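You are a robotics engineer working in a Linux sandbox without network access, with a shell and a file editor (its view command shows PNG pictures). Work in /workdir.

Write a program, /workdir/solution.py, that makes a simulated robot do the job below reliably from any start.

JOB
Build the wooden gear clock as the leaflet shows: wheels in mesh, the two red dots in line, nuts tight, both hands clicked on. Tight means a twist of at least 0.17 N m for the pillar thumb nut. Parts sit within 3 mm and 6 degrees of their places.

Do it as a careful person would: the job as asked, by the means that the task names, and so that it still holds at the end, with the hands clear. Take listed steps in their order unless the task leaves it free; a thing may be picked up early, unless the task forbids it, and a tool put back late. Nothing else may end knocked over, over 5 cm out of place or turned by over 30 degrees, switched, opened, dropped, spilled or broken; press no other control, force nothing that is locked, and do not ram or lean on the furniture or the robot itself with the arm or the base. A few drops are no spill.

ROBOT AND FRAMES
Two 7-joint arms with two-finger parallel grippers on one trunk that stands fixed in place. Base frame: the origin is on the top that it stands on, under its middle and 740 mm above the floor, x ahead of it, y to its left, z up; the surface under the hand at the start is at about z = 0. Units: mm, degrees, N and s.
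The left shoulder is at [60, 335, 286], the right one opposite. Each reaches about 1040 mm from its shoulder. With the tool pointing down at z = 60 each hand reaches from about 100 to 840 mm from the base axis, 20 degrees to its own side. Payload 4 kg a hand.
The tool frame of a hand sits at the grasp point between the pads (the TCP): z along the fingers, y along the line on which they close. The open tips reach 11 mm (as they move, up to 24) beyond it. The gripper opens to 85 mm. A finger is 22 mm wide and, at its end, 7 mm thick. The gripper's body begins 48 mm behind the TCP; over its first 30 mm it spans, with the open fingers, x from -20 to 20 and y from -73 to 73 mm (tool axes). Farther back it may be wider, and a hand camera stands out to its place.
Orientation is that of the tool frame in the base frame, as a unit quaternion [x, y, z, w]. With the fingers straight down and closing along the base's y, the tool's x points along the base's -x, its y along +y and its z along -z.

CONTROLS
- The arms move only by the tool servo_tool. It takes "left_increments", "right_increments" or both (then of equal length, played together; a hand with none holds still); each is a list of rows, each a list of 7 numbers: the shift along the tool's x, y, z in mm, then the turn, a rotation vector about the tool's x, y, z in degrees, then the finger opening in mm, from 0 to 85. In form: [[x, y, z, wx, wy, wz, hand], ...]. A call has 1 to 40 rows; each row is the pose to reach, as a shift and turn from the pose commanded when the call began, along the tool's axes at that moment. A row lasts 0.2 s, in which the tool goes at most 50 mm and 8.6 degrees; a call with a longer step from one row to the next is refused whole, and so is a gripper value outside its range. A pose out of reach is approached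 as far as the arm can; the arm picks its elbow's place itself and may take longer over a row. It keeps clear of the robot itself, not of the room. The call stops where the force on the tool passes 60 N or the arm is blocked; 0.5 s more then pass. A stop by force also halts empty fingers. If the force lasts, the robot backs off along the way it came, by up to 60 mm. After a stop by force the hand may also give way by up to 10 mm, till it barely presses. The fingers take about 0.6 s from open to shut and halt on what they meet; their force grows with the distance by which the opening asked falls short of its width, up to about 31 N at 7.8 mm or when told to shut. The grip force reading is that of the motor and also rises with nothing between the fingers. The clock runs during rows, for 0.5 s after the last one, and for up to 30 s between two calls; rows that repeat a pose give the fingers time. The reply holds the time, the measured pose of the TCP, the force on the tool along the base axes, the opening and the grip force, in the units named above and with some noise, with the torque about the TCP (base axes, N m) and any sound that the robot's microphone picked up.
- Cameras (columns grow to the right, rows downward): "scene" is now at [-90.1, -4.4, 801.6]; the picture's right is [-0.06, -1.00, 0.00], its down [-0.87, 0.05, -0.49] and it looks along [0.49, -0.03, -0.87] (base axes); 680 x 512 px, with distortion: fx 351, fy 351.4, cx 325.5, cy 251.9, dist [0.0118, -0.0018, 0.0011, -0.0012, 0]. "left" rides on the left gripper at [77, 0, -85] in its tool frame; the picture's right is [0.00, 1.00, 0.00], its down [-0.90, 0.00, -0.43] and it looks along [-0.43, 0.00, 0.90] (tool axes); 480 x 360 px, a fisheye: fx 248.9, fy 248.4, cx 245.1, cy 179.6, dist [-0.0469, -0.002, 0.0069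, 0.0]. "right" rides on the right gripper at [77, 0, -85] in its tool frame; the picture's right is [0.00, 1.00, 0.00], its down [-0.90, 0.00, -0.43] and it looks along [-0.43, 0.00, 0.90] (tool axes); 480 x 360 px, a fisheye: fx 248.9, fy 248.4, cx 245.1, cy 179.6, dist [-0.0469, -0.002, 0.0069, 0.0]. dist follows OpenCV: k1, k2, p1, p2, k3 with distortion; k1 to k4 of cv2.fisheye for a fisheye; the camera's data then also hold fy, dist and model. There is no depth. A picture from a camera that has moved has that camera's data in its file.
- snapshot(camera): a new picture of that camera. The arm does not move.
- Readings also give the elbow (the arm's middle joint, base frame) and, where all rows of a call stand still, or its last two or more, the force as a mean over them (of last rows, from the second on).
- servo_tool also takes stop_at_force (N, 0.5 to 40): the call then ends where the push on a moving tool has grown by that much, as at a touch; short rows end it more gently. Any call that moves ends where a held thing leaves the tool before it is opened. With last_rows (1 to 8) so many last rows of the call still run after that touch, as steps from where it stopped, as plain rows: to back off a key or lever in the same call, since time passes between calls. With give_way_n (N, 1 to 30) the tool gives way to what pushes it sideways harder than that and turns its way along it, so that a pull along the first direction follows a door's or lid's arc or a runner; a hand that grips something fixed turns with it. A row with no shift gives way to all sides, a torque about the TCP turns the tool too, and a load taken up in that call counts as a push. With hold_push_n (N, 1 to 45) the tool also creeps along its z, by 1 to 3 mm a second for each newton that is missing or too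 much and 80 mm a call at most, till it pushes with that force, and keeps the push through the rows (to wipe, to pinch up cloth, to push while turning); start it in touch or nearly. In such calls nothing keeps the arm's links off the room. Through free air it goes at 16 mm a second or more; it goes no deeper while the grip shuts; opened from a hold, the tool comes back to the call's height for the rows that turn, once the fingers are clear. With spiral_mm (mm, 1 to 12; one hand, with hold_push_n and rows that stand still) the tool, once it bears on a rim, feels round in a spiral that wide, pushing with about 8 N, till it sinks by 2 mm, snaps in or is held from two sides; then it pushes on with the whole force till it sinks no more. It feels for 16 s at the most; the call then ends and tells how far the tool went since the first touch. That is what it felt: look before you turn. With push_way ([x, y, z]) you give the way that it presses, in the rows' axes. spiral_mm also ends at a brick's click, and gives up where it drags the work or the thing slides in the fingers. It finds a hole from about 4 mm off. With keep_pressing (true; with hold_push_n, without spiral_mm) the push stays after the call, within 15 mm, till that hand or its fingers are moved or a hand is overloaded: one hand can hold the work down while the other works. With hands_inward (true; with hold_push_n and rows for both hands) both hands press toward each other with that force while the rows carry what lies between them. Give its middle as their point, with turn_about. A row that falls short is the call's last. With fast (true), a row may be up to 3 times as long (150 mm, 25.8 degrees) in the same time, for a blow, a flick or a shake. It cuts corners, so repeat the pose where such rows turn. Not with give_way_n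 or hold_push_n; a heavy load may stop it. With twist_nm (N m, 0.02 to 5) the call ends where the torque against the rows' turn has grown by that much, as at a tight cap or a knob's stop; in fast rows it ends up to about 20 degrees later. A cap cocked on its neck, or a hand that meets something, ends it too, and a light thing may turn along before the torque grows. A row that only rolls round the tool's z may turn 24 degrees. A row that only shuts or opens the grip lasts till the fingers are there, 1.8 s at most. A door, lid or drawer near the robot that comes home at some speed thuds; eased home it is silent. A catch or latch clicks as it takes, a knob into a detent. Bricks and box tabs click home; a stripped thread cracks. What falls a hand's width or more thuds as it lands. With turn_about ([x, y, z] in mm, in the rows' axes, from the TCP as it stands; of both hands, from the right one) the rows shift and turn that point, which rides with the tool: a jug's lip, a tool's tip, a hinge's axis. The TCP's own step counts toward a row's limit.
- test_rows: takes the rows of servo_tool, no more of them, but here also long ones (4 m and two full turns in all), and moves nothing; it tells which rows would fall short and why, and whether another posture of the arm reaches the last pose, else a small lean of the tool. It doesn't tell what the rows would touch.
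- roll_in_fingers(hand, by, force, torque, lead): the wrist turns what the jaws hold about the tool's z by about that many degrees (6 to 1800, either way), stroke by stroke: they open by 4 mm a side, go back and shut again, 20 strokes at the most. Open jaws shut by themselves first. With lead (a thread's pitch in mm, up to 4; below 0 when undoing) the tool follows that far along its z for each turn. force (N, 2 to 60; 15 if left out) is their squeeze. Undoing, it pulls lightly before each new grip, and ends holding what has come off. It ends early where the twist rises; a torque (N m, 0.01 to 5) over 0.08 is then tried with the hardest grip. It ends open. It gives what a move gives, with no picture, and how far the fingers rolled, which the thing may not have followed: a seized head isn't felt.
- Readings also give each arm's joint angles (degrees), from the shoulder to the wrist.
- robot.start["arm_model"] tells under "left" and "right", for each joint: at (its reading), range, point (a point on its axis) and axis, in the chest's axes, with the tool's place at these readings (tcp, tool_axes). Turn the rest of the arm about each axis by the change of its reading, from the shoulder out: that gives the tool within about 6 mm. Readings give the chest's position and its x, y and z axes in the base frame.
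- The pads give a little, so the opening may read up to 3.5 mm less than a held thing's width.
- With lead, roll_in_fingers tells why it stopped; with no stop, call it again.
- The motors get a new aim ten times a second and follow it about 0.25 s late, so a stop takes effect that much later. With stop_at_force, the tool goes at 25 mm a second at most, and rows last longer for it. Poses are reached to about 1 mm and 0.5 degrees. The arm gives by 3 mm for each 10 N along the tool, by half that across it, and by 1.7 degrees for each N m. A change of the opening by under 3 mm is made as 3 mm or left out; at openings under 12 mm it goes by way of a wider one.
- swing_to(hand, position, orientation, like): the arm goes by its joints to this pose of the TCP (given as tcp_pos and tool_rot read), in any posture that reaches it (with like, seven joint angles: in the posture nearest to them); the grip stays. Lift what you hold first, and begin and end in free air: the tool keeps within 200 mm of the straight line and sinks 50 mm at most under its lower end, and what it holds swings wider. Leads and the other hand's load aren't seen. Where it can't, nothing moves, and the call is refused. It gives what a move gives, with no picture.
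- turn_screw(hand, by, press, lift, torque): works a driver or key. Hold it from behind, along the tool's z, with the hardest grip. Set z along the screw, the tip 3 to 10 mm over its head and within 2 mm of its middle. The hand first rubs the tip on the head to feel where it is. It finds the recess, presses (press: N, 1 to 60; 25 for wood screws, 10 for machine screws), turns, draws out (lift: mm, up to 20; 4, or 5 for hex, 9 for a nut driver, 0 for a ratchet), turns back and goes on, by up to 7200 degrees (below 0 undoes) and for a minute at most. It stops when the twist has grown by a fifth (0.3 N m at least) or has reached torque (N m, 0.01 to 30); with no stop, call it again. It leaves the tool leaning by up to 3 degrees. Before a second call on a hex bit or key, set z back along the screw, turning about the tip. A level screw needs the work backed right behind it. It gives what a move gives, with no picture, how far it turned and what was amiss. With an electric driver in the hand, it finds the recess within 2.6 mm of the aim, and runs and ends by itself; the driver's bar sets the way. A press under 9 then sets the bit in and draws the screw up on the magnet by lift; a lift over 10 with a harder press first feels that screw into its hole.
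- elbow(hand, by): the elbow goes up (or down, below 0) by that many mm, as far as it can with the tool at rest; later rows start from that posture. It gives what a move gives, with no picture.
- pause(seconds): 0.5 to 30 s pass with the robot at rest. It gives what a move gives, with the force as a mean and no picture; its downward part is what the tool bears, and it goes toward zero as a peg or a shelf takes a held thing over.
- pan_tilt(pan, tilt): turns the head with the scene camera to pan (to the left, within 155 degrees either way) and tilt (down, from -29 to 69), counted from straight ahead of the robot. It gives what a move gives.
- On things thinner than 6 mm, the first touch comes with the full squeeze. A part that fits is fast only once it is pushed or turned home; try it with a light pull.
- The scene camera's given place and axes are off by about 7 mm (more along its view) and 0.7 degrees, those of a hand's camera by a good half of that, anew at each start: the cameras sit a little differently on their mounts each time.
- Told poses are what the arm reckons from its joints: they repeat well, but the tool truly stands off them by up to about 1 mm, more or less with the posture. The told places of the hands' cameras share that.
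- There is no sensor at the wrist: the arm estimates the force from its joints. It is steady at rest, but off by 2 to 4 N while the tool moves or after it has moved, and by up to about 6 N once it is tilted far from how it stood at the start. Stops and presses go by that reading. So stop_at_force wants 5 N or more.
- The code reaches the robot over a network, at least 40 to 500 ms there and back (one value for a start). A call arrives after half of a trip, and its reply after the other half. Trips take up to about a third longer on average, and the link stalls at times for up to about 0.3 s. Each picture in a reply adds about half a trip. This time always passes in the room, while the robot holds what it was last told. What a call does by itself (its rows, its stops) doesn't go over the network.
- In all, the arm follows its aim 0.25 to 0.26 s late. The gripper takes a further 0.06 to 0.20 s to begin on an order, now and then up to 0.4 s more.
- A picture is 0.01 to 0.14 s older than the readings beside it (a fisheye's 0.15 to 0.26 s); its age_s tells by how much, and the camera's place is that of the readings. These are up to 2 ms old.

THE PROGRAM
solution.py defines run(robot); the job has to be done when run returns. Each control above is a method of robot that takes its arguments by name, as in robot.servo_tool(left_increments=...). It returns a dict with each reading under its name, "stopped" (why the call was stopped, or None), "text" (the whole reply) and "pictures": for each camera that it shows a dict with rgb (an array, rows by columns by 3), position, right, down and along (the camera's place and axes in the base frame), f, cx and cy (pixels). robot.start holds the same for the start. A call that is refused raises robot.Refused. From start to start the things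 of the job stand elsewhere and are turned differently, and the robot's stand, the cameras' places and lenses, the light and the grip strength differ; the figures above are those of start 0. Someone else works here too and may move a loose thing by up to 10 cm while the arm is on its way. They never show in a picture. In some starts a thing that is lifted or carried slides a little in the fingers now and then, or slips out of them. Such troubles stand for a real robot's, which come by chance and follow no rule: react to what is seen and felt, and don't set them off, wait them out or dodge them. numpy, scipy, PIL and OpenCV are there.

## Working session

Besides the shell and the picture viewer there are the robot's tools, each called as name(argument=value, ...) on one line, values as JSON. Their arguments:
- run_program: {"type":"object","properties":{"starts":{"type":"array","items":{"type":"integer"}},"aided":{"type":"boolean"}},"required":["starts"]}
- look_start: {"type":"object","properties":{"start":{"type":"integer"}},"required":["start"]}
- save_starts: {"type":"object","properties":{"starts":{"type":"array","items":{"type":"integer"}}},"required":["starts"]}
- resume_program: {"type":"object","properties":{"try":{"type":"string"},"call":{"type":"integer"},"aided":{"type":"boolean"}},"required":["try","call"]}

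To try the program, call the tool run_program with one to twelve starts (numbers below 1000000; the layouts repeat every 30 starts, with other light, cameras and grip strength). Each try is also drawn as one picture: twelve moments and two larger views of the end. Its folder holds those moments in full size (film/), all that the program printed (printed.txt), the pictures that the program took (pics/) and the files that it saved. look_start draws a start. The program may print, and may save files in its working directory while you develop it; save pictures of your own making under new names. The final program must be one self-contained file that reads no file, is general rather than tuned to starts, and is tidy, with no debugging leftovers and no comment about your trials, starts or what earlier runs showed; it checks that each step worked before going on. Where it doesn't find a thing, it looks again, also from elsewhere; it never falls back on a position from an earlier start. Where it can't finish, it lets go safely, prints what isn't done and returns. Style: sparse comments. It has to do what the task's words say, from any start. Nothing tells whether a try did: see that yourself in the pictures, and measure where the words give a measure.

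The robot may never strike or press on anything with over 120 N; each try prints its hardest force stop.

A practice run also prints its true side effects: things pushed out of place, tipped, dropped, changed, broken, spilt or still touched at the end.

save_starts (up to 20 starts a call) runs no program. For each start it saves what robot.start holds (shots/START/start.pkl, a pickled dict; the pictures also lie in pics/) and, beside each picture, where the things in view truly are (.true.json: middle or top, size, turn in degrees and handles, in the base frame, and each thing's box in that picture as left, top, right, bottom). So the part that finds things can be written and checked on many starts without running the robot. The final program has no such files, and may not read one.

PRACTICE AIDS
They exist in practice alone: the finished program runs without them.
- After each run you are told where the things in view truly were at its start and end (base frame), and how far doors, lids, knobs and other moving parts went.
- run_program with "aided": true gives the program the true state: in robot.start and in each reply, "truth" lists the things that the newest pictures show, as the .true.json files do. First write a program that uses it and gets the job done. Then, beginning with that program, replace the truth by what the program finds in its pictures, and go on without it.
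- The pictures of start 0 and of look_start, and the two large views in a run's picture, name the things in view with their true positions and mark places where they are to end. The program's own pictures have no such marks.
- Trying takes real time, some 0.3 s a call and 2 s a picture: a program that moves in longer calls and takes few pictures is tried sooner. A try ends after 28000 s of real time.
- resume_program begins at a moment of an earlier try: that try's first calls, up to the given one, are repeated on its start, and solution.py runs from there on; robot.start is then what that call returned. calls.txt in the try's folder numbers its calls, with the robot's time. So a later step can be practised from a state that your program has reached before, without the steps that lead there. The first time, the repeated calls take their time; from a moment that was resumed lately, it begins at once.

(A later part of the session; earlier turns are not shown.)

run_program(starts=[222,223,224,225,226,227,228,229,230,231,232,233], aided=false)

```text
start 222: the program ran to its end; ended at 1887 s after 937 calls; force stops 0; side effects: none; picture: runs/049_start222/film.png
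truly, at the start (base frame, mm): walnut back plate middle [277.0, -45.0, 35.0], turned -97.0 degrees; brass arbor pin middle [294.0, 128.0, 30.0], turned -19.0 degrees; cannon pinion middle [343.0, 150.0, 44.0], turned -89.0 degrees; minute wheel middle [229.0, 259.0, 30.0], turned -89.0 degrees; hour wheel middle [351.0, 260.0, 38.0], turned -89.0 degrees; chapter ring middle [353.0, -325.0, 23.0], turned -90.0 degrees; ring pillar middle [198.0, -225.0, 27.0], turned -90.0 degrees; ring pillar middle [178.0, -303.0, 24.0], turned 175.0 degrees; ring pillar middle [195.0, -402.0, 24.0], turned 127.0 degrees; pillar thumb nut middle [218.0, -306.0, 18.0], turned 119.0 degrees; pillar thumb nut middle [198.0, -345.0, 21.0], turned -90.0 degrees; pillar thumb nut middle [199.0, -497.0, 6.0], turned 21.0 degrees; short black pointer middle [338.0, -299.0, 23.0], turned -90.0 degrees; long black pointer middle [354.0, -351.0, 23.0], turned -90.0 degrees; chapter ring board middle [313.0, -325.0, 12.0], turned -90.0 degrees; gear clock leaflet middle [580.0, -124.0, 133.0], turned -90.0 degrees
truly, at the end (base frame, mm): walnut back plate middle [278.0, -46.0, 35.0], turned -98.0 degrees; brass arbor pin middle [241.0, 3.0, 41.0], turned -20.0 degrees; cannon pinion middle [278.0, -45.0, 59.0], turned -89.0 degrees; minute wheel middle [241.0, 3.0, 43.0], turned -108.0 degrees; hour wheel middle [278.0, -46.0, 60.0], turned -84.0 degrees; chapter ring middle [278.0, -46.0, 58.0], turned -98.0 degrees; ring pillar middle [333.0, -119.0, 43.0], turned -90.0 degrees; ring pillar middle [186.0, -57.0, 43.0], turned 172.0 degrees; ring pillar middle [314.0, 40.0, 43.0], turned 77.0 degrees; pillar thumb nut middle [186.0, -57.0, 66.0], turned 179.0 degrees; pillar thumb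 nut middle [333.0, -119.0, 66.0], turned -98.0 degrees; pillar thumb nut middle [314.0, 40.0, 66.0], turned 11.0 degrees; short black pointer middle [289.0, -33.0, 74.0], turned -42.0 degrees; long black pointer middle [291.0, -76.0, 82.0], turned -156.0 degrees; chapter ring board middle [313.0, -325.0, 12.0], turned -90.0 degrees; green cloth middle [182.0, 579.0, 17.0], its own corners [[141.0, 694.0, 1.0], [170.0, 602.0, 1.0], [298.0, 483.0, 1.0], [117.0, 542.0, 1.0]], 25% lying open
The clock is built.

start 223: the program ran to its end; ended at 1810 s after 973 calls; force stops 0; side effects: none; picture: runs/049_start223/film.png
truly, at the start (base frame, mm): walnut back plate middle [283.0, 40.0, 35.0], turned -90.0 degrees; brass arbor pin middle [266.0, 216.0, 30.0], turned -106.0 degrees; cannon pinion middle [357.0, 223.0, 44.0], turned -90.0 degrees; minute wheel middle [245.0, 332.0, 30.0], turned -90.0 degrees; hour wheel middle [367.0, 333.0, 38.0], turned -90.0 degrees; chapter ring middle [353.0, -225.0, 23.0], turned -90.0 degrees; ring pillar middle [198.0, -125.0, 27.0], turned -90.0 degrees; ring pillar middle [198.0, -205.0, 27.0], turned -90.0 degrees; ring pillar middle [176.0, -304.0, 24.0], turned 123.0 degrees; pillar thumb nut middle [198.0, -165.0, 21.0], turned -90.0 degrees; pillar thumb nut middle [198.0, -245.0, 21.0], turned -90.0 degrees; pillar thumb nut middle [142.0, -358.0, 6.0], turned -96.0 degrees; short black pointer middle [338.0, -199.0, 23.0], turned -90.0 degrees; long black pointer middle [354.0, -251.0, 23.0], turned -90.0 degrees; gear clock leaflet middle [577.0, 47.0, 133.0], turned -88.0 degrees; wheel rack middle [307.0, 287.0, 13.0], turned -90.0 degrees
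truly, at the end (base frame, mm): walnut back plate middle [288.0, 43.0, 35.0], turned -101.0 degrees; brass arbor pin middle [255.0, 93.0, 41.0], turned -115.0 degrees; cannon pinion middle [289.0, 43.0, 59.0], turned -98.0 degrees; minute wheel middle [255.0, 93.0, 43.0], turned -97.0 degrees; hour wheel middle [288.0, 43.0, 60.0], turned -92.0 degrees; chapter ring middle [289.0, 43.0, 58.0], turned -102.0 degrees; ring pillar middle [330.0, 125.0, 43.0], turned -101.0 degrees; ring pillar middle [340.0, -34.0, 43.0], turned -101.0 degrees; ring pillar middle [196.0, 37.0, 43.0], turned 112.0 degrees; pillar thumb nut middle [330.0, 126.0, 66.0], turned -108.0 degrees; pillar thumb nut middle [340.0, -34.0, 66.0], turned -106.0 degrees; pillar thumb nut middle [196.0, 37.0, 66.0], turned -136.0 degrees; short black pointer middle [301.0, 54.0, 74.0], turned -47.0 degrees; long black pointer middle [300.0, 12.0, 82.0], turned -160.0 degrees; wheel rack middle [307.0, 287.0, 13.0], turned -90.0 degrees; green cloth middle [182.0, 679.0, 17.0], its own corners [[141.0, 794.0, 1.0], [170.0, 702.0, 1.0], [298.0, 583.0, 1.0], [117.0, 642.0, 1.0]], 25% lying open
The clock is built.

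start 224: the program ran to its end; ended at 1547 s after 816 calls; force stops 0; side effects: none; picture: runs/049_start224/film.png
truly, at the start (base frame, mm): walnut back plate middle [274.0, -46.0, 35.0], turned -85.0 degrees; brass arbor pin middle [173.0, 134.0, 30.0], turned 118.0 degrees; cannon pinion middle [344.0, 146.0, 44.0], turned -91.0 degrees; minute wheel middle [233.0, 258.0, 30.0], turned -91.0 degrees; hour wheel middle [355.0, 256.0, 38.0], turned -91.0 degrees; chapter ring middle [353.0, -325.0, 23.0], turned -90.0 degrees; ring pillar middle [198.0, -225.0, 27.0], turned -90.0 degrees; ring pillar middle [198.0, -305.0, 27.0], turned -90.0 degrees; ring pillar middle [198.0, -385.0, 27.0], turned -90.0 degrees; pillar thumb nut middle [198.0, -265.0, 21.0], turned -90.0 degrees; pillar thumb nut middle [198.0, -345.0, 21.0], turned -90.0 degrees; pillar thumb nut middle [212.0, -436.0, 18.0], turned -9.0 degrees; short black pointer middle [338.0, -299.0, 23.0], turned -90.0 degrees; long black pointer middle [354.0, -351.0, 23.0], turned -90.0 degrees; gear clock leaflet middle [575.0, -68.0, 133.0], turned -89.0 degrees; chapter ring board middle [313.0, -325.0, 12.0], turned -90.0 degrees
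truly, at the end (base frame, mm): walnut back plate middle [277.0, -44.0, 35.0], turned -88.0 degrees; brass arbor pin middle [234.0, -3.0, 41.0], turned 114.0 degrees; cannon pinion middle [277.0, -44.0, 59.0], turned -97.0 degrees; minute wheel middle [233.0, -3.0, 43.0], turned -106.0 degrees; hour wheel middle [277.0, -44.0, 60.0], turned -97.0 degrees; chapter ring middle [278.0, -43.0, 58.0], turned -88.0 degrees; ring pillar middle [298.0, 46.0, 43.0], turned -85.0 degrees; ring pillar middle [189.0, -71.0, 43.0], turned -92.0 degrees; ring pillar middle [345.0, -107.0, 43.0], turned -94.0 degrees; pillar thumb nut middle [298.0, 46.0, 66.0], turned -62.0 degrees; pillar thumb nut middle [345.0, -107.0, 66.0], turned -92.0 degrees; pillar thumb nut middle [189.0, -71.0, 66.0], turned 2.0 degrees; short black pointer middle [287.0, -30.0, 74.0], turned -34.0 degrees; long black pointer middle [295.0, -73.0, 82.0], turned -148.0 degrees; chapter ring board middle [315.0, -324.0, 12.0], turned -90.0 degrees; green cloth middle [182.0, 579.0, 17.0], its own corners [[141.0, 694.0, 1.0], [170.0, 602.0, 1.0], [298.0, 483.0, 1.0], [117.0, 542.0, 1.0]], 25% lying open
The clock is built.

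start 225: the program ran to its end; ended at 2149 s after 1119 calls; force stops 0; side effects: none; picture: runs/049_start225/film.png
truly, at the start (base frame, mm): walnut back plate middle [260.0, 85.0, 35.0], turned -84.0 degrees; brass arbor pin middle [177.0, 254.0, 14.0], turned -39.0 degrees; cannon pinion middle [355.0, 295.0, 44.0], turned -83.0 degrees; minute wheel middle [230.0, 391.0, 30.0], turned -83.0 degrees; hour wheel middle [352.0, 406.0, 38.0], turned -83.0 degrees; chapter ring middle [353.0, -175.0, 23.0], turned -90.0 degrees; ring pillar middle [198.0, -75.0, 27.0], turned -90.0 degrees; ring pillar middle [198.0, -155.0, 27.0], turned -90.0 degrees; ring pillar middle [198.0, -235.0, 27.0], turned -90.0 degrees; pillar thumb nut middle [198.0, -115.0, 21.0], turned -90.0 degrees; pillar thumb nut middle [198.0, -195.0, 21.0], turned -90.0 degrees; pillar thumb nut middle [214.0, -350.0, 6.0], turned -69.0 degrees; short black pointer middle [338.0, -149.0, 23.0], turned -90.0 degrees; long black pointer middle [354.0, -201.0, 23.0], turned -90.0 degrees; gear clock leaflet middle [575.0, 107.0, 133.0], turned -91.0 degrees; chapter ring board middle [313.0, -175.0, 12.0], turned -90.0 degrees
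truly, at the end (base frame, mm): walnut back plate middle [274.0, 79.0, 35.0], turned -107.0 degrees; brass arbor pin middle [246.0, 132.0, 41.0], turned -47.0 degrees; cannon pinion middle [274.0, 79.0, 59.0], turned -115.0 degrees; minute wheel middle [246.0, 132.0, 43.0], turned -111.0 degrees; hour wheel middle [273.0, 79.0, 60.0], turned -107.0 degrees; chapter ring middle [274.0, 79.0, 58.0], turned -107.0 degrees; ring pillar middle [323.0, 157.0, 43.0], turned -109.0 degrees; ring pillar middle [181.0, 83.0, 43.0], turned -119.0 degrees; pillar thumb nut middle [181.0, 83.0, 66.0], turned -155.0 degrees; pillar thumb nut middle [323.0, 157.0, 66.0], turned -92.0 degrees; pillar thumb nut middle [317.0, -3.0, 66.0], turned -109.0 degrees; short black pointer middle [287.0, 90.0, 74.0], turned -54.0 degrees; long black pointer middle [280.0, 46.0, 82.0], turned -169.0 degrees; wheel rack middle [297.0, 354.0, 13.0], turned -83.0 degrees
The clock is built.

start 226: the program ran to its end; ended at 1531 s after 815 calls; force stops 0; side effects: none; picture: runs/049_start226/film.png
truly, at the start (base frame, mm): walnut back plate middle [259.0, -63.0, 35.0], turned -88.0 degrees; brass arbor pin middle [283.0, 133.0, 30.0], turned -108.0 degrees; cannon pinion middle [342.0, 132.0, 44.0], turned -101.0 degrees; minute wheel middle [254.0, 262.0, 30.0], turned -101.0 degrees; hour wheel middle [374.0, 238.0, 38.0], turned -101.0 degrees; chapter ring middle [353.0, -325.0, 23.0], turned -90.0 degrees; ring pillar middle [198.0, -225.0, 27.0], turned -90.0 degrees; ring pillar middle [198.0, -305.0, 27.0], turned -90.0 degrees; ring pillar middle [221.0, -385.0, 24.0], turned 48.0 degrees; pillar thumb nut middle [198.0, -265.0, 21.0], turned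 -90.0 degrees; pillar thumb nut middle [198.0, -345.0, 21.0], turned -90.0 degrees; pillar thumb nut middle [263.0, -472.0, 6.0], turned 166.0 degrees; short black pointer middle [338.0, -299.0, 23.0], turned -90.0 degrees; long black pointer middle [354.0, -351.0, 23.0], turned -90.0 degrees; gear clock leaflet middle [570.0, -56.0, 133.0], turned -90.0 degrees; chapter ring board middle [313.0, -325.0, 12.0], turned -90.0 degrees
truly, at the end (base frame, mm): walnut back plate middle [258.0, -58.0, 35.0], turned -115.0 degrees; brass arbor pin middle [237.0, -1.0, 41.0], turned -132.0 degrees; cannon pinion middle [258.0, -57.0, 59.0], turned -126.0 degrees; minute wheel middle [236.0, -1.0, 43.0], turned -129.0 degrees; hour wheel middle [258.0, -57.0, 60.0], turned -122.0 degrees; chapter ring middle [258.0, -57.0, 58.0], turned -115.0 degrees; ring pillar middle [290.0, -144.0, 43.0], turned -123.0 degrees; ring pillar middle [167.0, -42.0, 43.0], turned -116.0 degrees; ring pillar middle [317.0, 14.0, 43.0], turned 33.0 degrees; pillar thumb nut middle [290.0, -144.0, 66.0], turned -127.0 degrees; pillar thumb nut middle [317.0, 14.0, 66.0], turned -125.0 degrees; pillar thumb nut middle [167.0, -42.0, 66.0], turned 120.0 degrees; short black pointer middle [273.0, -48.0, 74.0], turned -61.0 degrees; long black pointer middle [261.0, -91.0, 82.0], turned -175.0 degrees; chapter ring board middle [313.0, -325.0, 12.0], turned -90.0 degrees; green cloth middle [182.0, 579.0, 17.0], its own corners [[141.0, 694.0, 1.0], [170.0, 602.0, 1.0], [298.0, 483.0, 1.0], [117.0, 542.0, 1.0]], 25% lying open
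The clock is built.

start 227: the program ran to its end; ended at 3051 s after 1713 calls; force stops 0; side effects: none; picture: runs/049_start227/film.png
truly, at the start (base frame, mm): walnut back plate middle [289.0, 89.0, 35.0], turned -3.0 degrees; brass arbor pin middle [241.0, 273.0, 30.0], turned -154.0 degrees; cannon pinion middle [405.0, 295.0, 44.0], turned -84.0 degrees; minute wheel middle [283.0, 393.0, 30.0], turned -84.0 degrees; hour wheel middle [404.0, 405.0, 38.0], turned -84.0 degrees; chapter ring middle [394.0, -167.0, 23.0], turned -90.0 degrees; ring pillar middle [266.0, -74.0, 24.0], turned 86.0 degrees; ring pillar middle [239.0, -146.0, 27.0], turned -90.0 degrees; ring pillar middle [266.0, -227.0, 24.0], turned 166.0 degrees; pillar thumb nut middle [240.0, -106.0, 21.0], turned -90.0 degrees; pillar thumb nut middle [218.0, -191.0, 18.0], turned 19.0 degrees; pillar thumb nut middle [179.0, -257.0, 6.0], turned -68.0 degrees; short black pointer middle [380.0, -141.0, 23.0], turned -90.0 degrees; long black pointer middle [395.0, -193.0, 23.0], turned -90.0 degrees; chapter ring board middle [354.0, -167.0, 12.0], turned -90.0 degrees; gear clock leaflet middle [631.0, 126.0, 133.0], turned -92.0 degrees
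truly, at the end (base frame, mm): walnut back plate middle [293.0, 88.0, 35.0], turned -2.0 degrees; cannon pinion middle [293.0, 88.0, 59.0], turned -85.0 degrees; minute wheel middle [250.0, 47.0, 43.0], turned -77.0 degrees; hour wheel middle [294.0, 89.0, 60.0], turned -86.0 degrees; chapter ring middle [293.0, 89.0, 58.0], turned -2.0 degrees; ring pillar middle [314.0, -2.0, 43.0], turned -84.0 degrees; pillar thumb nut middle [361.0, 151.0, 66.0], turned -107.0 degrees; pillar thumb nut middle [314.0, -2.0, 66.0], turned 13.0 degrees; pillar thumb nut middle [205.0, 115.0, 66.0], turned -75.0 degrees; short black pointer middle [280.0, 99.0, 74.0], turned 53.0 degrees; long black pointer middle [331.0, -41.0, 6.0], turned -89.0 degrees; wheel rack middle [349.0, 355.0, 13.0], turned -84.0 degrees; green cloth middle [232.0, 729.0, 17.0], its own corners [[191.0, 844.0, 1.0], [220.0, 752.0, 1.0], [348.0, 633.0, 1.0], [167.0, 692.0, 1.0]], 25% lying open
Stopped. long hand: the left hand cannot get at it.
Not fitted: long hand.

start 228: the program ran to its end; ended at 2468 s after 1372 calls; force stops 1, the hardest at 72 N; side effects: none; picture: runs/049_start228/film.png
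truly, at the start (base frame, mm): walnut back plate middle [265.0, -64.0, 35.0], turned -91.0 degrees; brass arbor pin middle [294.0, 110.0, 30.0], turned -78.0 degrees; cannon pinion middle [342.0, 120.0, 44.0], turned -88.0 degrees; minute wheel middle [227.0, 226.0, 30.0], turned -88.0 degrees; hour wheel middle [349.0, 230.0, 38.0], turned -88.0 degrees; chapter ring middle [341.0, -325.0, 23.0], turned -89.0 degrees; ring pillar middle [184.0, -228.0, 27.0], turned -89.0 degrees; ring pillar middle [186.0, -308.0, 27.0], turned -89.0 degrees; ring pillar middle [188.0, -388.0, 27.0], turned -89.0 degrees; pillar thumb nut middle [185.0, -268.0, 21.0], turned -89.0 degrees; pillar thumb nut middle [172.0, -353.0, 19.0], turned -120.0 degrees; pillar thumb nut middle [135.0, -497.0, 6.0], turned -172.0 degrees; short black pointer middle [326.0, -299.0, 23.0], turned -89.0 degrees; long black pointer middle [343.0, -351.0, 23.0], turned -89.0 degrees; gear clock leaflet middle [568.0, -155.0, 133.0], turned -91.0 degrees; chapter ring board middle [301.0, -326.0, 12.0], turned -89.0 degrees
truly, at the end (base frame, mm): walnut back plate middle [267.0, -65.0, 35.0], turned -111.0 degrees; brass arbor pin middle [243.0, -10.0, 41.0], turned -104.0 degrees; cannon pinion middle [266.0, -65.0, 59.0], turned -111.0 degrees; minute wheel middle [243.0, -10.0, 43.0], turned -119.0 degrees; hour wheel middle [266.0, -65.0, 60.0], turned -111.0 degrees; chapter ring middle [267.0, -65.0, 58.0], turned -111.0 degrees; ring pillar middle [174.0, -56.0, 43.0], turned -95.0 degrees; ring pillar middle [304.0, -150.0, 43.0], turned -121.0 degrees; pillar thumb nut middle [304.0, -150.0, 66.0], turned -121.0 degrees; pillar thumb nut middle [175.0, -55.0, 66.0], turned -141.0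 degrees; pillar thumb nut middle [321.0, 9.0, 66.0], turned 153.0 degrees; short black pointer middle [362.0, -57.0, 64.0], turned -6.0 degrees; long black pointer middle [343.0, -351.0, 23.0], turned -89.0 degrees; chapter ring board middle [301.0, -326.0, 12.0], turned -89.0 degrees; green cloth middle [182.0, 579.0, 17.0], its own corners [[141.0, 694.0, 1.0], [170.0, 602.0, 1.0], [298.0, 483.0, 1.0], [117.0, 542.0, 1.0]], 25% lying open
Stopped. short hand: it cannot be seated as it lies in the fingers.
Not fitted: short hand, long hand.

start 229: the program ran to its end; ended at 2656 s after 1652 calls; force stops 0; side effects: none; picture: runs/049_start229/film.png
truly, at the start (base frame, mm): walnut back plate middle [262.0, -60.0, 35.0], turned -92.0 degrees; brass arbor pin middle [177.0, 150.0, 30.0], turned 69.0 degrees; cannon pinion middle [350.0, 148.0, 44.0], turned -87.0 degrees; minute wheel middle [233.0, 252.0, 30.0], turned -87.0 degrees; hour wheel middle [354.0, 258.0, 38.0], turned -87.0 degrees; chapter ring middle [353.0, -325.0, 23.0], turned -90.0 degrees; ring pillar middle [198.0, -225.0, 27.0], turned -90.0 degrees; ring pillar middle [198.0, -305.0, 27.0], turned -90.0 degrees; ring pillar middle [198.0, -403.0, 24.0], turned -33.0 degrees; pillar thumb nut middle [198.0, -265.0, 21.0], turned -90.0 degrees; pillar thumb nut middle [182.0, -362.0, 18.0], turned 56.0 degrees; pillar thumb nut middle [251.0, -499.0, 6.0], turned -110.0 degrees; short black pointer middle [338.0, -299.0, 23.0], turned -90.0 degrees; long black pointer middle [354.0, -351.0, 23.0], turned -90.0 degrees; gear clock leaflet middle [574.0, -32.0, 133.0], turned -89.0 degrees; chapter ring board middle [313.0, -325.0, 12.0], turned -90.0 degrees
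truly, at the end (base frame, mm): walnut back plate middle [263.0, -59.0, 35.0], turned -95.0 degrees; brass arbor pin middle [225.0, -13.0, 41.0], turned 67.0 degrees; cannon pinion middle [263.0, -59.0, 59.0], turned -93.0 degrees; minute wheel middle [225.0, -13.0, 43.0], turned -79.0 degrees; hour wheel middle [262.0, -60.0, 60.0], turned -91.0 degrees; chapter ring middle [263.0, -59.0, 58.0], turned -95.0 degrees; ring pillar middle [323.0, -129.0, 43.0], turned -92.0 degrees; ring pillar middle [172.0, -76.0, 43.0], turned 3.0 degrees; pillar thumb nut middle [323.0, -130.0, 66.0], turned -100.0 degrees; pillar thumb nut middle [294.0, 28.0, 66.0], turned 43.0 degrees; pillar thumb nut middle [172.0, -76.0, 66.0], turned -91.0 degrees; short black pointer middle [273.0, -47.0, 74.0], turned -41.0 degrees; long black pointer middle [348.0, -9.0, 64.0], turned -170.0 degrees; chapter ring board middle [313.0, -325.0, 12.0], turned -90.0 degrees; green cloth middle [182.0, 579.0, 17.0], its own corners [[141.0, 694.0, 1.0], [170.0, 602.0, 1.0], [298.0, 483.0, 1.0], [117.0, 542.0, 1.0]], 25% lying open; wheel rack middle [297.0, 210.0, 13.0], turned -87.0 degrees
Stopped. long hand: no grip on it suits its seat.
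Not fitted: long hand.

start 230: the program ran to its end; ended at 1798 s after 1078 calls; force stops 0; side effects: none; picture: runs/049_start230/film.png
truly, at the start (base frame, mm): walnut back plate middle [334.0, 44.0, 35.0], turned -85.0 degrees; brass arbor pin middle [264.0, 269.0, 19.0], turned -178.0 degrees; cannon pinion middle [399.0, 231.0, 44.0], turned -90.0 degrees; minute wheel middle [287.0, 340.0, 30.0], turned -90.0 degrees; hour wheel middle [409.0, 341.0, 38.0], turned -90.0 degrees; chapter ring middle [391.0, -230.0, 23.0], turned -93.0 degrees; ring pillar middle [242.0, -122.0, 27.0], turned -93.0 degrees; ring pillar middle [238.0, -202.0, 27.0], turned -93.0 degrees; ring pillar middle [232.0, -299.0, 24.0], turned -24.0 degrees; pillar thumb nut middle [240.0, -162.0, 21.0], turned -93.0 degrees; pillar thumb nut middle [235.0, -241.0, 21.0], turned -93.0 degrees; pillar thumb nut middle [150.0, -329.0, 6.0], turned 36.0 degrees; short black pointer middle [378.0, -203.0, 23.0], turned -93.0 degrees; long black pointer middle [391.0, -256.0, 23.0], turned -93.0 degrees; chapter ring board middle [351.0, -228.0, 12.0], turned -93.0 degrees; gear clock leaflet middle [617.0, 124.0, 133.0], turned -90.0 degrees
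truly, at the end (base frame, mm): walnut back plate middle [336.0, 46.0, 35.0], turned -89.0 degrees; brass arbor pin middle [292.0, 88.0, 41.0], turned -10.0 degrees; cannon pinion middle [336.0, 47.0, 59.0], turned -94.0 degrees; minute wheel middle [293.0, 88.0, 43.0], turned -120.0 degrees; hour wheel middle [337.0, 46.0, 60.0], turned -94.0 degrees; chapter ring middle [336.0, 47.0, 58.0], turned -89.0 degrees; ring pillar middle [402.0, -18.0, 43.0], turned -91.0 degrees; ring pillar middle [247.0, 21.0, 43.0], turned -88.0 degrees; ring pillar middle [358.0, 137.0, 43.0], turned 29.0 degrees; pillar thumb nut middle [402.0, -18.0, 66.0], turned -101.0 degrees; pillar thumb nut middle [358.0, 136.0, 66.0], turned -100.0 degrees; pillar thumb nut middle [247.0, 21.0, 66.0], turned 27.0 degrees; short black pointer middle [346.0, 61.0, 74.0], turned -34.0 degrees; long black pointer middle [355.0, 19.0, 82.0], turned -145.0 degrees; wheel rack middle [349.0, 295.0, 13.0], turned -90.0 degrees; green cloth middle [232.0, 679.0, 17.0], its own corners [[191.0, 794.0, 1.0], [220.0, 702.0, 1.0], [348.0, 583.0, 1.0], [167.0, 642.0, 1.0]], 25% lying open
The clock is built.

start 231: the program ran to its end; ended at 1582 s after 875 calls; force stops 0; side effects: none; picture: runs/049_start231/film.png
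truly, at the start (base frame, mm): walnut back plate middle [310.0, -8.0, 35.0], turned -86.0 degrees; brass arbor pin middle [262.0, 174.0, 30.0], turned -147.0 degrees; cannon pinion middle [415.0, 191.0, 44.0], turned -87.0 degrees; minute wheel middle [298.0, 295.0, 30.0], turned -87.0 degrees; hour wheel middle [420.0, 301.0, 38.0], turned -87.0 degrees; chapter ring middle [403.0, -275.0, 23.0], turned -90.0 degrees; ring pillar middle [248.0, -175.0, 27.0], turned -90.0 degrees; ring pillar middle [248.0, -255.0, 27.0], turned -90.0 degrees; ring pillar middle [229.0, -358.0, 24.0], turned 106.0 degrees; pillar thumb nut middle [248.0, -215.0, 21.0], turned -90.0 degrees; pillar thumb nut middle [248.0, -295.0, 21.0], turned -90.0 degrees; pillar thumb nut middle [252.0, -411.0, 6.0], turned 164.0 degrees; short black pointer middle [388.0, -249.0, 23.0], turned -90.0 degrees; long black pointer middle [404.0, -301.0, 23.0], turned -90.0 degrees; gear clock leaflet middle [633.0, -94.0, 133.0], turned -90.0 degrees; chapter ring board middle [363.0, -275.0, 12.0], turned -90.0 degrees
truly, at the end (base frame, mm): walnut back plate middle [308.0, -7.0, 35.0], turned -88.0 degrees; brass arbor pin middle [264.0, 34.0, 41.0], turned -147.0 degrees; cannon pinion middle [308.0, -6.0, 59.0], turned -89.0 degrees; minute wheel middle [264.0, 34.0, 43.0], turned -108.0 degrees; hour wheel middle [308.0, -6.0, 60.0], turned -84.0 degrees; chapter ring middle [308.0, -7.0, 58.0], turned -88.0 degrees; ring pillar middle [329.0, 83.0, 43.0], turned -93.0 degrees; ring pillar middle [376.0, -70.0, 43.0], turned -91.0 degrees; pillar thumb nut middle [376.0, -69.0, 66.0], turned -105.0 degrees; pillar thumb nut middle [328.0, 84.0, 66.0], turned -57.0 degrees; pillar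 thumb nut middle [219.0, -34.0, 66.0], turned 164.0 degrees; short black pointer middle [318.0, 8.0, 74.0], turned -34.0 degrees; long black pointer middle [326.0, -34.0, 82.0], turned -146.0 degrees; green cloth middle [232.0, 629.0, 17.0], its own corners [[191.0, 744.0, 1.0], [220.0, 652.0, 1.0], [348.0, 533.0, 1.0], [168.0, 592.0, 1.0]], 25% lying open; chapter ring board middle [363.0, -275.0, 12.0], turned -90.0 degrees; wheel rack middle [362.0, 253.0, 13.0], turned -87.0 degrees
The clock is built.

start 232: the program ran to its end; ended at 2627 s after 1421 calls; force stops 0; side effects: none; picture: runs/049_start232/film.png
truly, at the start (base frame, mm): walnut back plate middle [333.0, -10.0, 35.0], turned -90.0 degrees; brass arbor pin middle [323.0, 160.0, 30.0], turned -140.0 degrees; cannon pinion middle [387.0, 173.0, 44.0], turned -96.0 degrees; minute wheel middle [287.0, 294.0, 30.0], turned -96.0 degrees; hour wheel middle [408.0, 282.0, 38.0], turned -96.0 degrees; chapter ring middle [403.0, -275.0, 23.0], turned -90.0 degrees; ring pillar middle [248.0, -175.0, 27.0], turned -90.0 degrees; ring pillar middle [248.0, -255.0, 27.0], turned -90.0 degrees; ring pillar middle [219.0, -353.0, 24.0], turned 68.0 degrees; pillar thumb nut middle [248.0, -215.0, 21.0], turned -90.0 degrees; pillar thumb nut middle [248.0, -295.0, 21.0], turned -90.0 degrees; pillar thumb nut middle [267.0, -411.0, 6.0], turned 104.0 degrees; short black pointer middle [388.0, -249.0, 23.0], turned -90.0 degrees; long black pointer middle [404.0, -301.0, 23.0], turned -90.0 degrees; gear clock leaflet middle [628.0, -28.0, 133.0], turned -88.0 degrees; chapter ring board middle [363.0, -275.0, 12.0], turned -90.0 degrees
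truly, at the end (base frame, mm): walnut back plate middle [337.0, -1.0, 35.0], turned -117.0 degrees; brass arbor pin middle [318.0, 56.0, 41.0], turned -165.0 degrees; cannon pinion middle [336.0, -1.0, 59.0], turned -96.0 degrees; minute wheel middle [318.0, 56.0, 43.0], turned -131.0 degrees; hour wheel middle [336.0, -1.0, 60.0], turned -125.0 degrees; chapter ring middle [337.0, 0.0, 58.0], turned -117.0 degrees; ring pillar middle [399.0, 69.0, 43.0], turned -117.0 degrees; ring pillar middle [365.0, -88.0, 43.0], turned -132.0 degrees; pillar thumb nut middle [365.0, -89.0, 66.0], turned -125.0 degrees; pillar thumb nut middle [399.0, 68.0, 66.0], turned -86.0 degrees; pillar thumb nut middle [246.0, 19.0, 66.0], turned 76.0 degrees; short black pointer middle [351.0, 7.0, 74.0], turned -61.0 degrees; long black pointer middle [424.0, 11.0, 64.0], turned -160.0 degrees; green cloth middle [232.0, 629.0, 17.0], its own corners [[191.0, 744.0, 1.0], [220.0, 652.0, 1.0], [348.0, 533.0, 1.0], [167.0, 592.0, 1.0]], 25% lying open; chapter ring board middle [363.0, -275.0, 12.0], turned -90.0 degrees; wheel rack middle [344.0, 243.0, 13.0], turned -96.0 degrees
Stopped. long hand: the fingers did not close on it.
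Not fitted: long hand.

start 233: the program ran to its end; ended at 1860 s after 1078 calls; force stops 0; side effects: none; picture: runs/049_start233/film.png
truly, at the start (base frame, mm): walnut back plate middle [234.0, -11.0, 35.0], turned -92.0 degrees; brass arbor pin middle [219.0, 174.0, 32.0], turned -94.0 degrees; cannon pinion middle [344.0, 175.0, 44.0], turned -94.0 degrees; minute wheel middle [240.0, 293.0, 30.0], turned -94.0 degrees; hour wheel middle [362.0, 284.0, 38.0], turned -94.0 degrees; chapter ring middle [330.0, -287.0, 23.0], turned -95.0 degrees; ring pillar middle [185.0, -173.0, 27.0], turned -95.0 degrees; ring pillar middle [206.0, -262.0, 24.0], turned -91.0 degrees; ring pillar middle [170.0, -332.0, 27.0], turned -95.0 degrees; pillar thumb nut middle [181.0, -213.0, 21.0], turned -95.0 degrees; pillar thumb nut middle [174.0, -293.0, 21.0], turned -95.0 degrees; pillar thumb nut middle [123.0, -403.0, 6.0], turned -62.0 degrees; short black pointer middle [318.0, -259.0, 23.0], turned -95.0 degrees; long black pointer middle [329.0, -313.0, 23.0], turned -95.0 degrees; gear clock leaflet middle [577.0, 13.0, 133.0], turned -91.0 degrees; chapter ring board middle [290.0, -283.0, 12.0], turned -95.0 degrees
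truly, at the end (base frame, mm): walnut back plate middle [227.0, -6.0, 35.0], turned -110.0 degrees; brass arbor pin middle [202.0, 49.0, 41.0], turned -112.0 degrees; cannon pinion middle [228.0, -5.0, 59.0], turned -111.0 degrees; minute wheel middle [202.0, 49.0, 43.0], turned -119.0 degrees; hour wheel middle [228.0, -5.0, 60.0], turned -109.0 degrees; chapter ring middle [228.0, -5.0, 58.0], turned -110.0 degrees; ring pillar middle [281.0, 70.0, 43.0], turned -113.0 degrees; ring pillar middle [266.0, -89.0, 43.0], turned -109.0 degrees; ring pillar middle [136.0, 3.0, 43.0], turned -179.0 degrees; pillar thumb nut middle [266.0, -89.0, 66.0], turned -126.0 degrees; pillar thumb nut middle [281.0, 70.0, 66.0], turned -121.0 degrees; pillar thumb nut middle [135.0, 3.0, 66.0], turned -100.0 degrees; short black pointer middle [243.0, 3.0, 74.0], turned -63.0 degrees; long black pointer middle [233.0, -38.0, 82.0], turned -170.0 degrees; chapter ring board middle [290.0, -283.0, 12.0], turned -95.0 degrees; green cloth middle [182.0, 629.0, 17.0], its own corners [[141.0, 744.0, 1.0], [170.0, 652.0, 1.0], [298.0, 533.0, 1.0], [117.0, 592.0, 1.0]], 25% lying open
The clock is built.
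```

```bash
cd /workdir/dev; cat cs.py fr.py; for r in 227 228 229 232; do echo == $r; ls ../runs/049_start$r/pics | wc -l; grep -n "roll_in" ../runs/049_start$r/calls.txt | tail -1; tail -2 ../runs/049_start$r/calls.txt; done; ls ../runs/049_start229/pics | tail -4; cat ../runs/049_start229/pics/$(ls ../runs/049_start229/pics | grep json | tail -1); grep -v "test_rows\|pause\|snapshot" ../runs/049_start229/calls.txt | tail -20
```

```text
# usage: cs.py RUN from to [every] [ncols] [scale] : contact sheet of the program's pictures by call number
import sys,glob,cv2,numpy as np,json
from tl import grid
d=sorted(glob.glob(f'/workdir/runs/{sys.argv[1]}*'))[0]; a,b=int(sys.argv[2]),int(sys.argv[3])
ev,n,sc=[float(x) for x in (sys.argv[4:]+['1','5','.6'][len(sys.argv[4:]):])]
calls=[l.split() for l in open(d+'/calls.txt')]; snaps=[(int(c[0]),float(c[1])) for c in calls if c[3]=='snapshot']
fs=sorted(glob.glob(d+'/pics/*.png'),key=lambda f:int(f.split('/')[-1].split('_')[0]))
fs=fs[len(fs)-len(snaps):]
ims=[]
for f,(c,t) in zip(fs,snaps):
    if a<=c<=b:
        im=cv2.imread(f)[::-1,::-1]; im=(255*(im/255)**.8).astype(np.uint8); im=cv2.resize(im,None,fx=sc,fy=sc,interpolation=cv2.INTER_AREA if sc<1 else cv2.INTER_CUBIC)
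        cv2.putText(im,'%d %.0fs %s'%(c,t,f.split('_')[-1][0]),(4,14),0,.5,(0,255,255)); ims.append(im)
ims=ims[::int(ev)]
cv2.imwrite('/workdir/v/a.png',grid(ims,int(n))); print(len(ims),len(fs),len(snaps))
# offline view of a run of the final build
from off import *
class FRun:
    def __init__(s,run,centre=None,yaw=None):
        s.dir=rundir(run); calls=[l.split() for l in open(s.dir+'/calls.txt')]; snaps=[int(c[0]) for c in calls if c[3]=='snapshot']
        fs=sorted(glob.glob(s.dir+'/pics/*.png'),key=lambda f:int(f.split('/')[-1].split('_')[0])); s.files=dict(zip(snaps,fs[len(fs)-len(snaps):]))
        s.hands={k:FH(k) for k in ('left','right')}; s.levels={}
        for side,h in s.hands.items():
            ks=[k for k in snaps if s.files[k].endswith(side+'.png')][:9]; P=[s.pic(k) for k in ks]
            for p in P[:5]:
                h.mount=np.zeros(6)
                if seat_camera(p)>.65: break
            plate=best_first(standing(joined([]),P[:5]))[0]; plate=upright(PLATE,plate.pos,plate.spin); top=plate.point(PLATE_TOP*UP)
            plate=refine(plate,P[5:]+nearest_views(P[:5],top,2),[5,5,5,.3,.3,3],reaches=(7,5,3,2,1.5,1.5),mount_slack=MOUNT_SLACK)
            s.plate=upright(PLATE,plate.pos,plate.spin); s.levels[side]=plate.pos[2]; say(side,h.mount,plate.pos,plate.spin,plate.score)
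    def pic(s,call,gap=85.):
        f=s.files[call]; p=pic(f,s.hands[f.split('_')[-1][:-4]],gap); p.call=call; return p
    def job(s,k,side='right'):
        job=fake_job(int(s.dir.split('start')[1])%30); job.levels=s.levels; job.plate=replace(s.plate,pos=at_height(s.plate.pos,s.levels[side]))
        job.built=[upright(t.shape,at_height(t.pos,RING_TOP if t.shape is NUT else t.pos[2]),t.spin) for t in SEATS[:k]]; job.todo=SEATS[k:]; job.hand=job.hands[side=='right']
        return job
== 227
724
734:734 1482.9 s roll_in_fingers
1712 3047.4 s servo_tool
1713 3050.8 s servo_tool
== 228
542
739:739 1507.7 s roll_in_fingers
1371 2463.1 s test_rows
1372 2467.7 s servo_tool
== 229
668
688:688 1386.0 s roll_in_fingers
1651 2651.8 s test_rows
1652 2655.8 s servo_tool
== 232
574
717:717 1546.7 s roll_in_fingers
1420 2622.6 s test_rows
1421 2626.8 s servo_tool
990_left.json
990_left.png
994_left.json
994_left.png
{"position": [248.0, -100.0, 213.8], "right": [-1.0, 0.0032, -0.0029], "down": [0.0017, 0.9036, 0.4283], "along": [0.004, 0.4283, -0.9037], "f": 248.9, "cx": 245.1, "cy": 179.6, "fy": 248.4, "dist": [-0.0469, -0.002, 0.0069, 0.0], "model": "fisheye", "age_s": 0.214}1614 2609.8 s servo_tool
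1615 2611.0 s servo_tool
1616 2614.7 s servo_tool
1617 2615.7 s servo_tool
1618 2617.1 s servo_tool
1620 2619.3 s servo_tool
1624 2622.1 s servo_tool
1629 2627.2 s servo_tool
1632 2629.7 s servo_tool
1635 2633.5 s servo_tool
1636 2634.8 s servo_tool
1639 2637.8 s servo_tool
1642 2639.4 s servo_tool
1645 2643.1 s servo_tool
1646 2644.5 s servo_tool
1647 2648.0 s servo_tool
1648 2649.1 s servo_tool
1649 2650.7 s servo_tool
1650 2651.7 s servo_tool
1652 2655.8 s servo_tool
```

```bash
cd /workdir/dev; python3 cs.py 049_start229 800 1250 3 8 .45; cp ../v/a.png ../v/a229.png;  python3 cs.py 049_start232 800 1421 4 8 .45; cp ../v/a.png ../v/a232.png; python3 cs.py 049_start228 850 1372 3 8 .45; cp ../v/a.png ../v/a228.png; python3 cs.py 049_start227 850 1713 5 9 .42; cp ../v/a.png ../v/a227.png
```

```text
29 331 331
29 284 284
34 268 268
37 359 359
```

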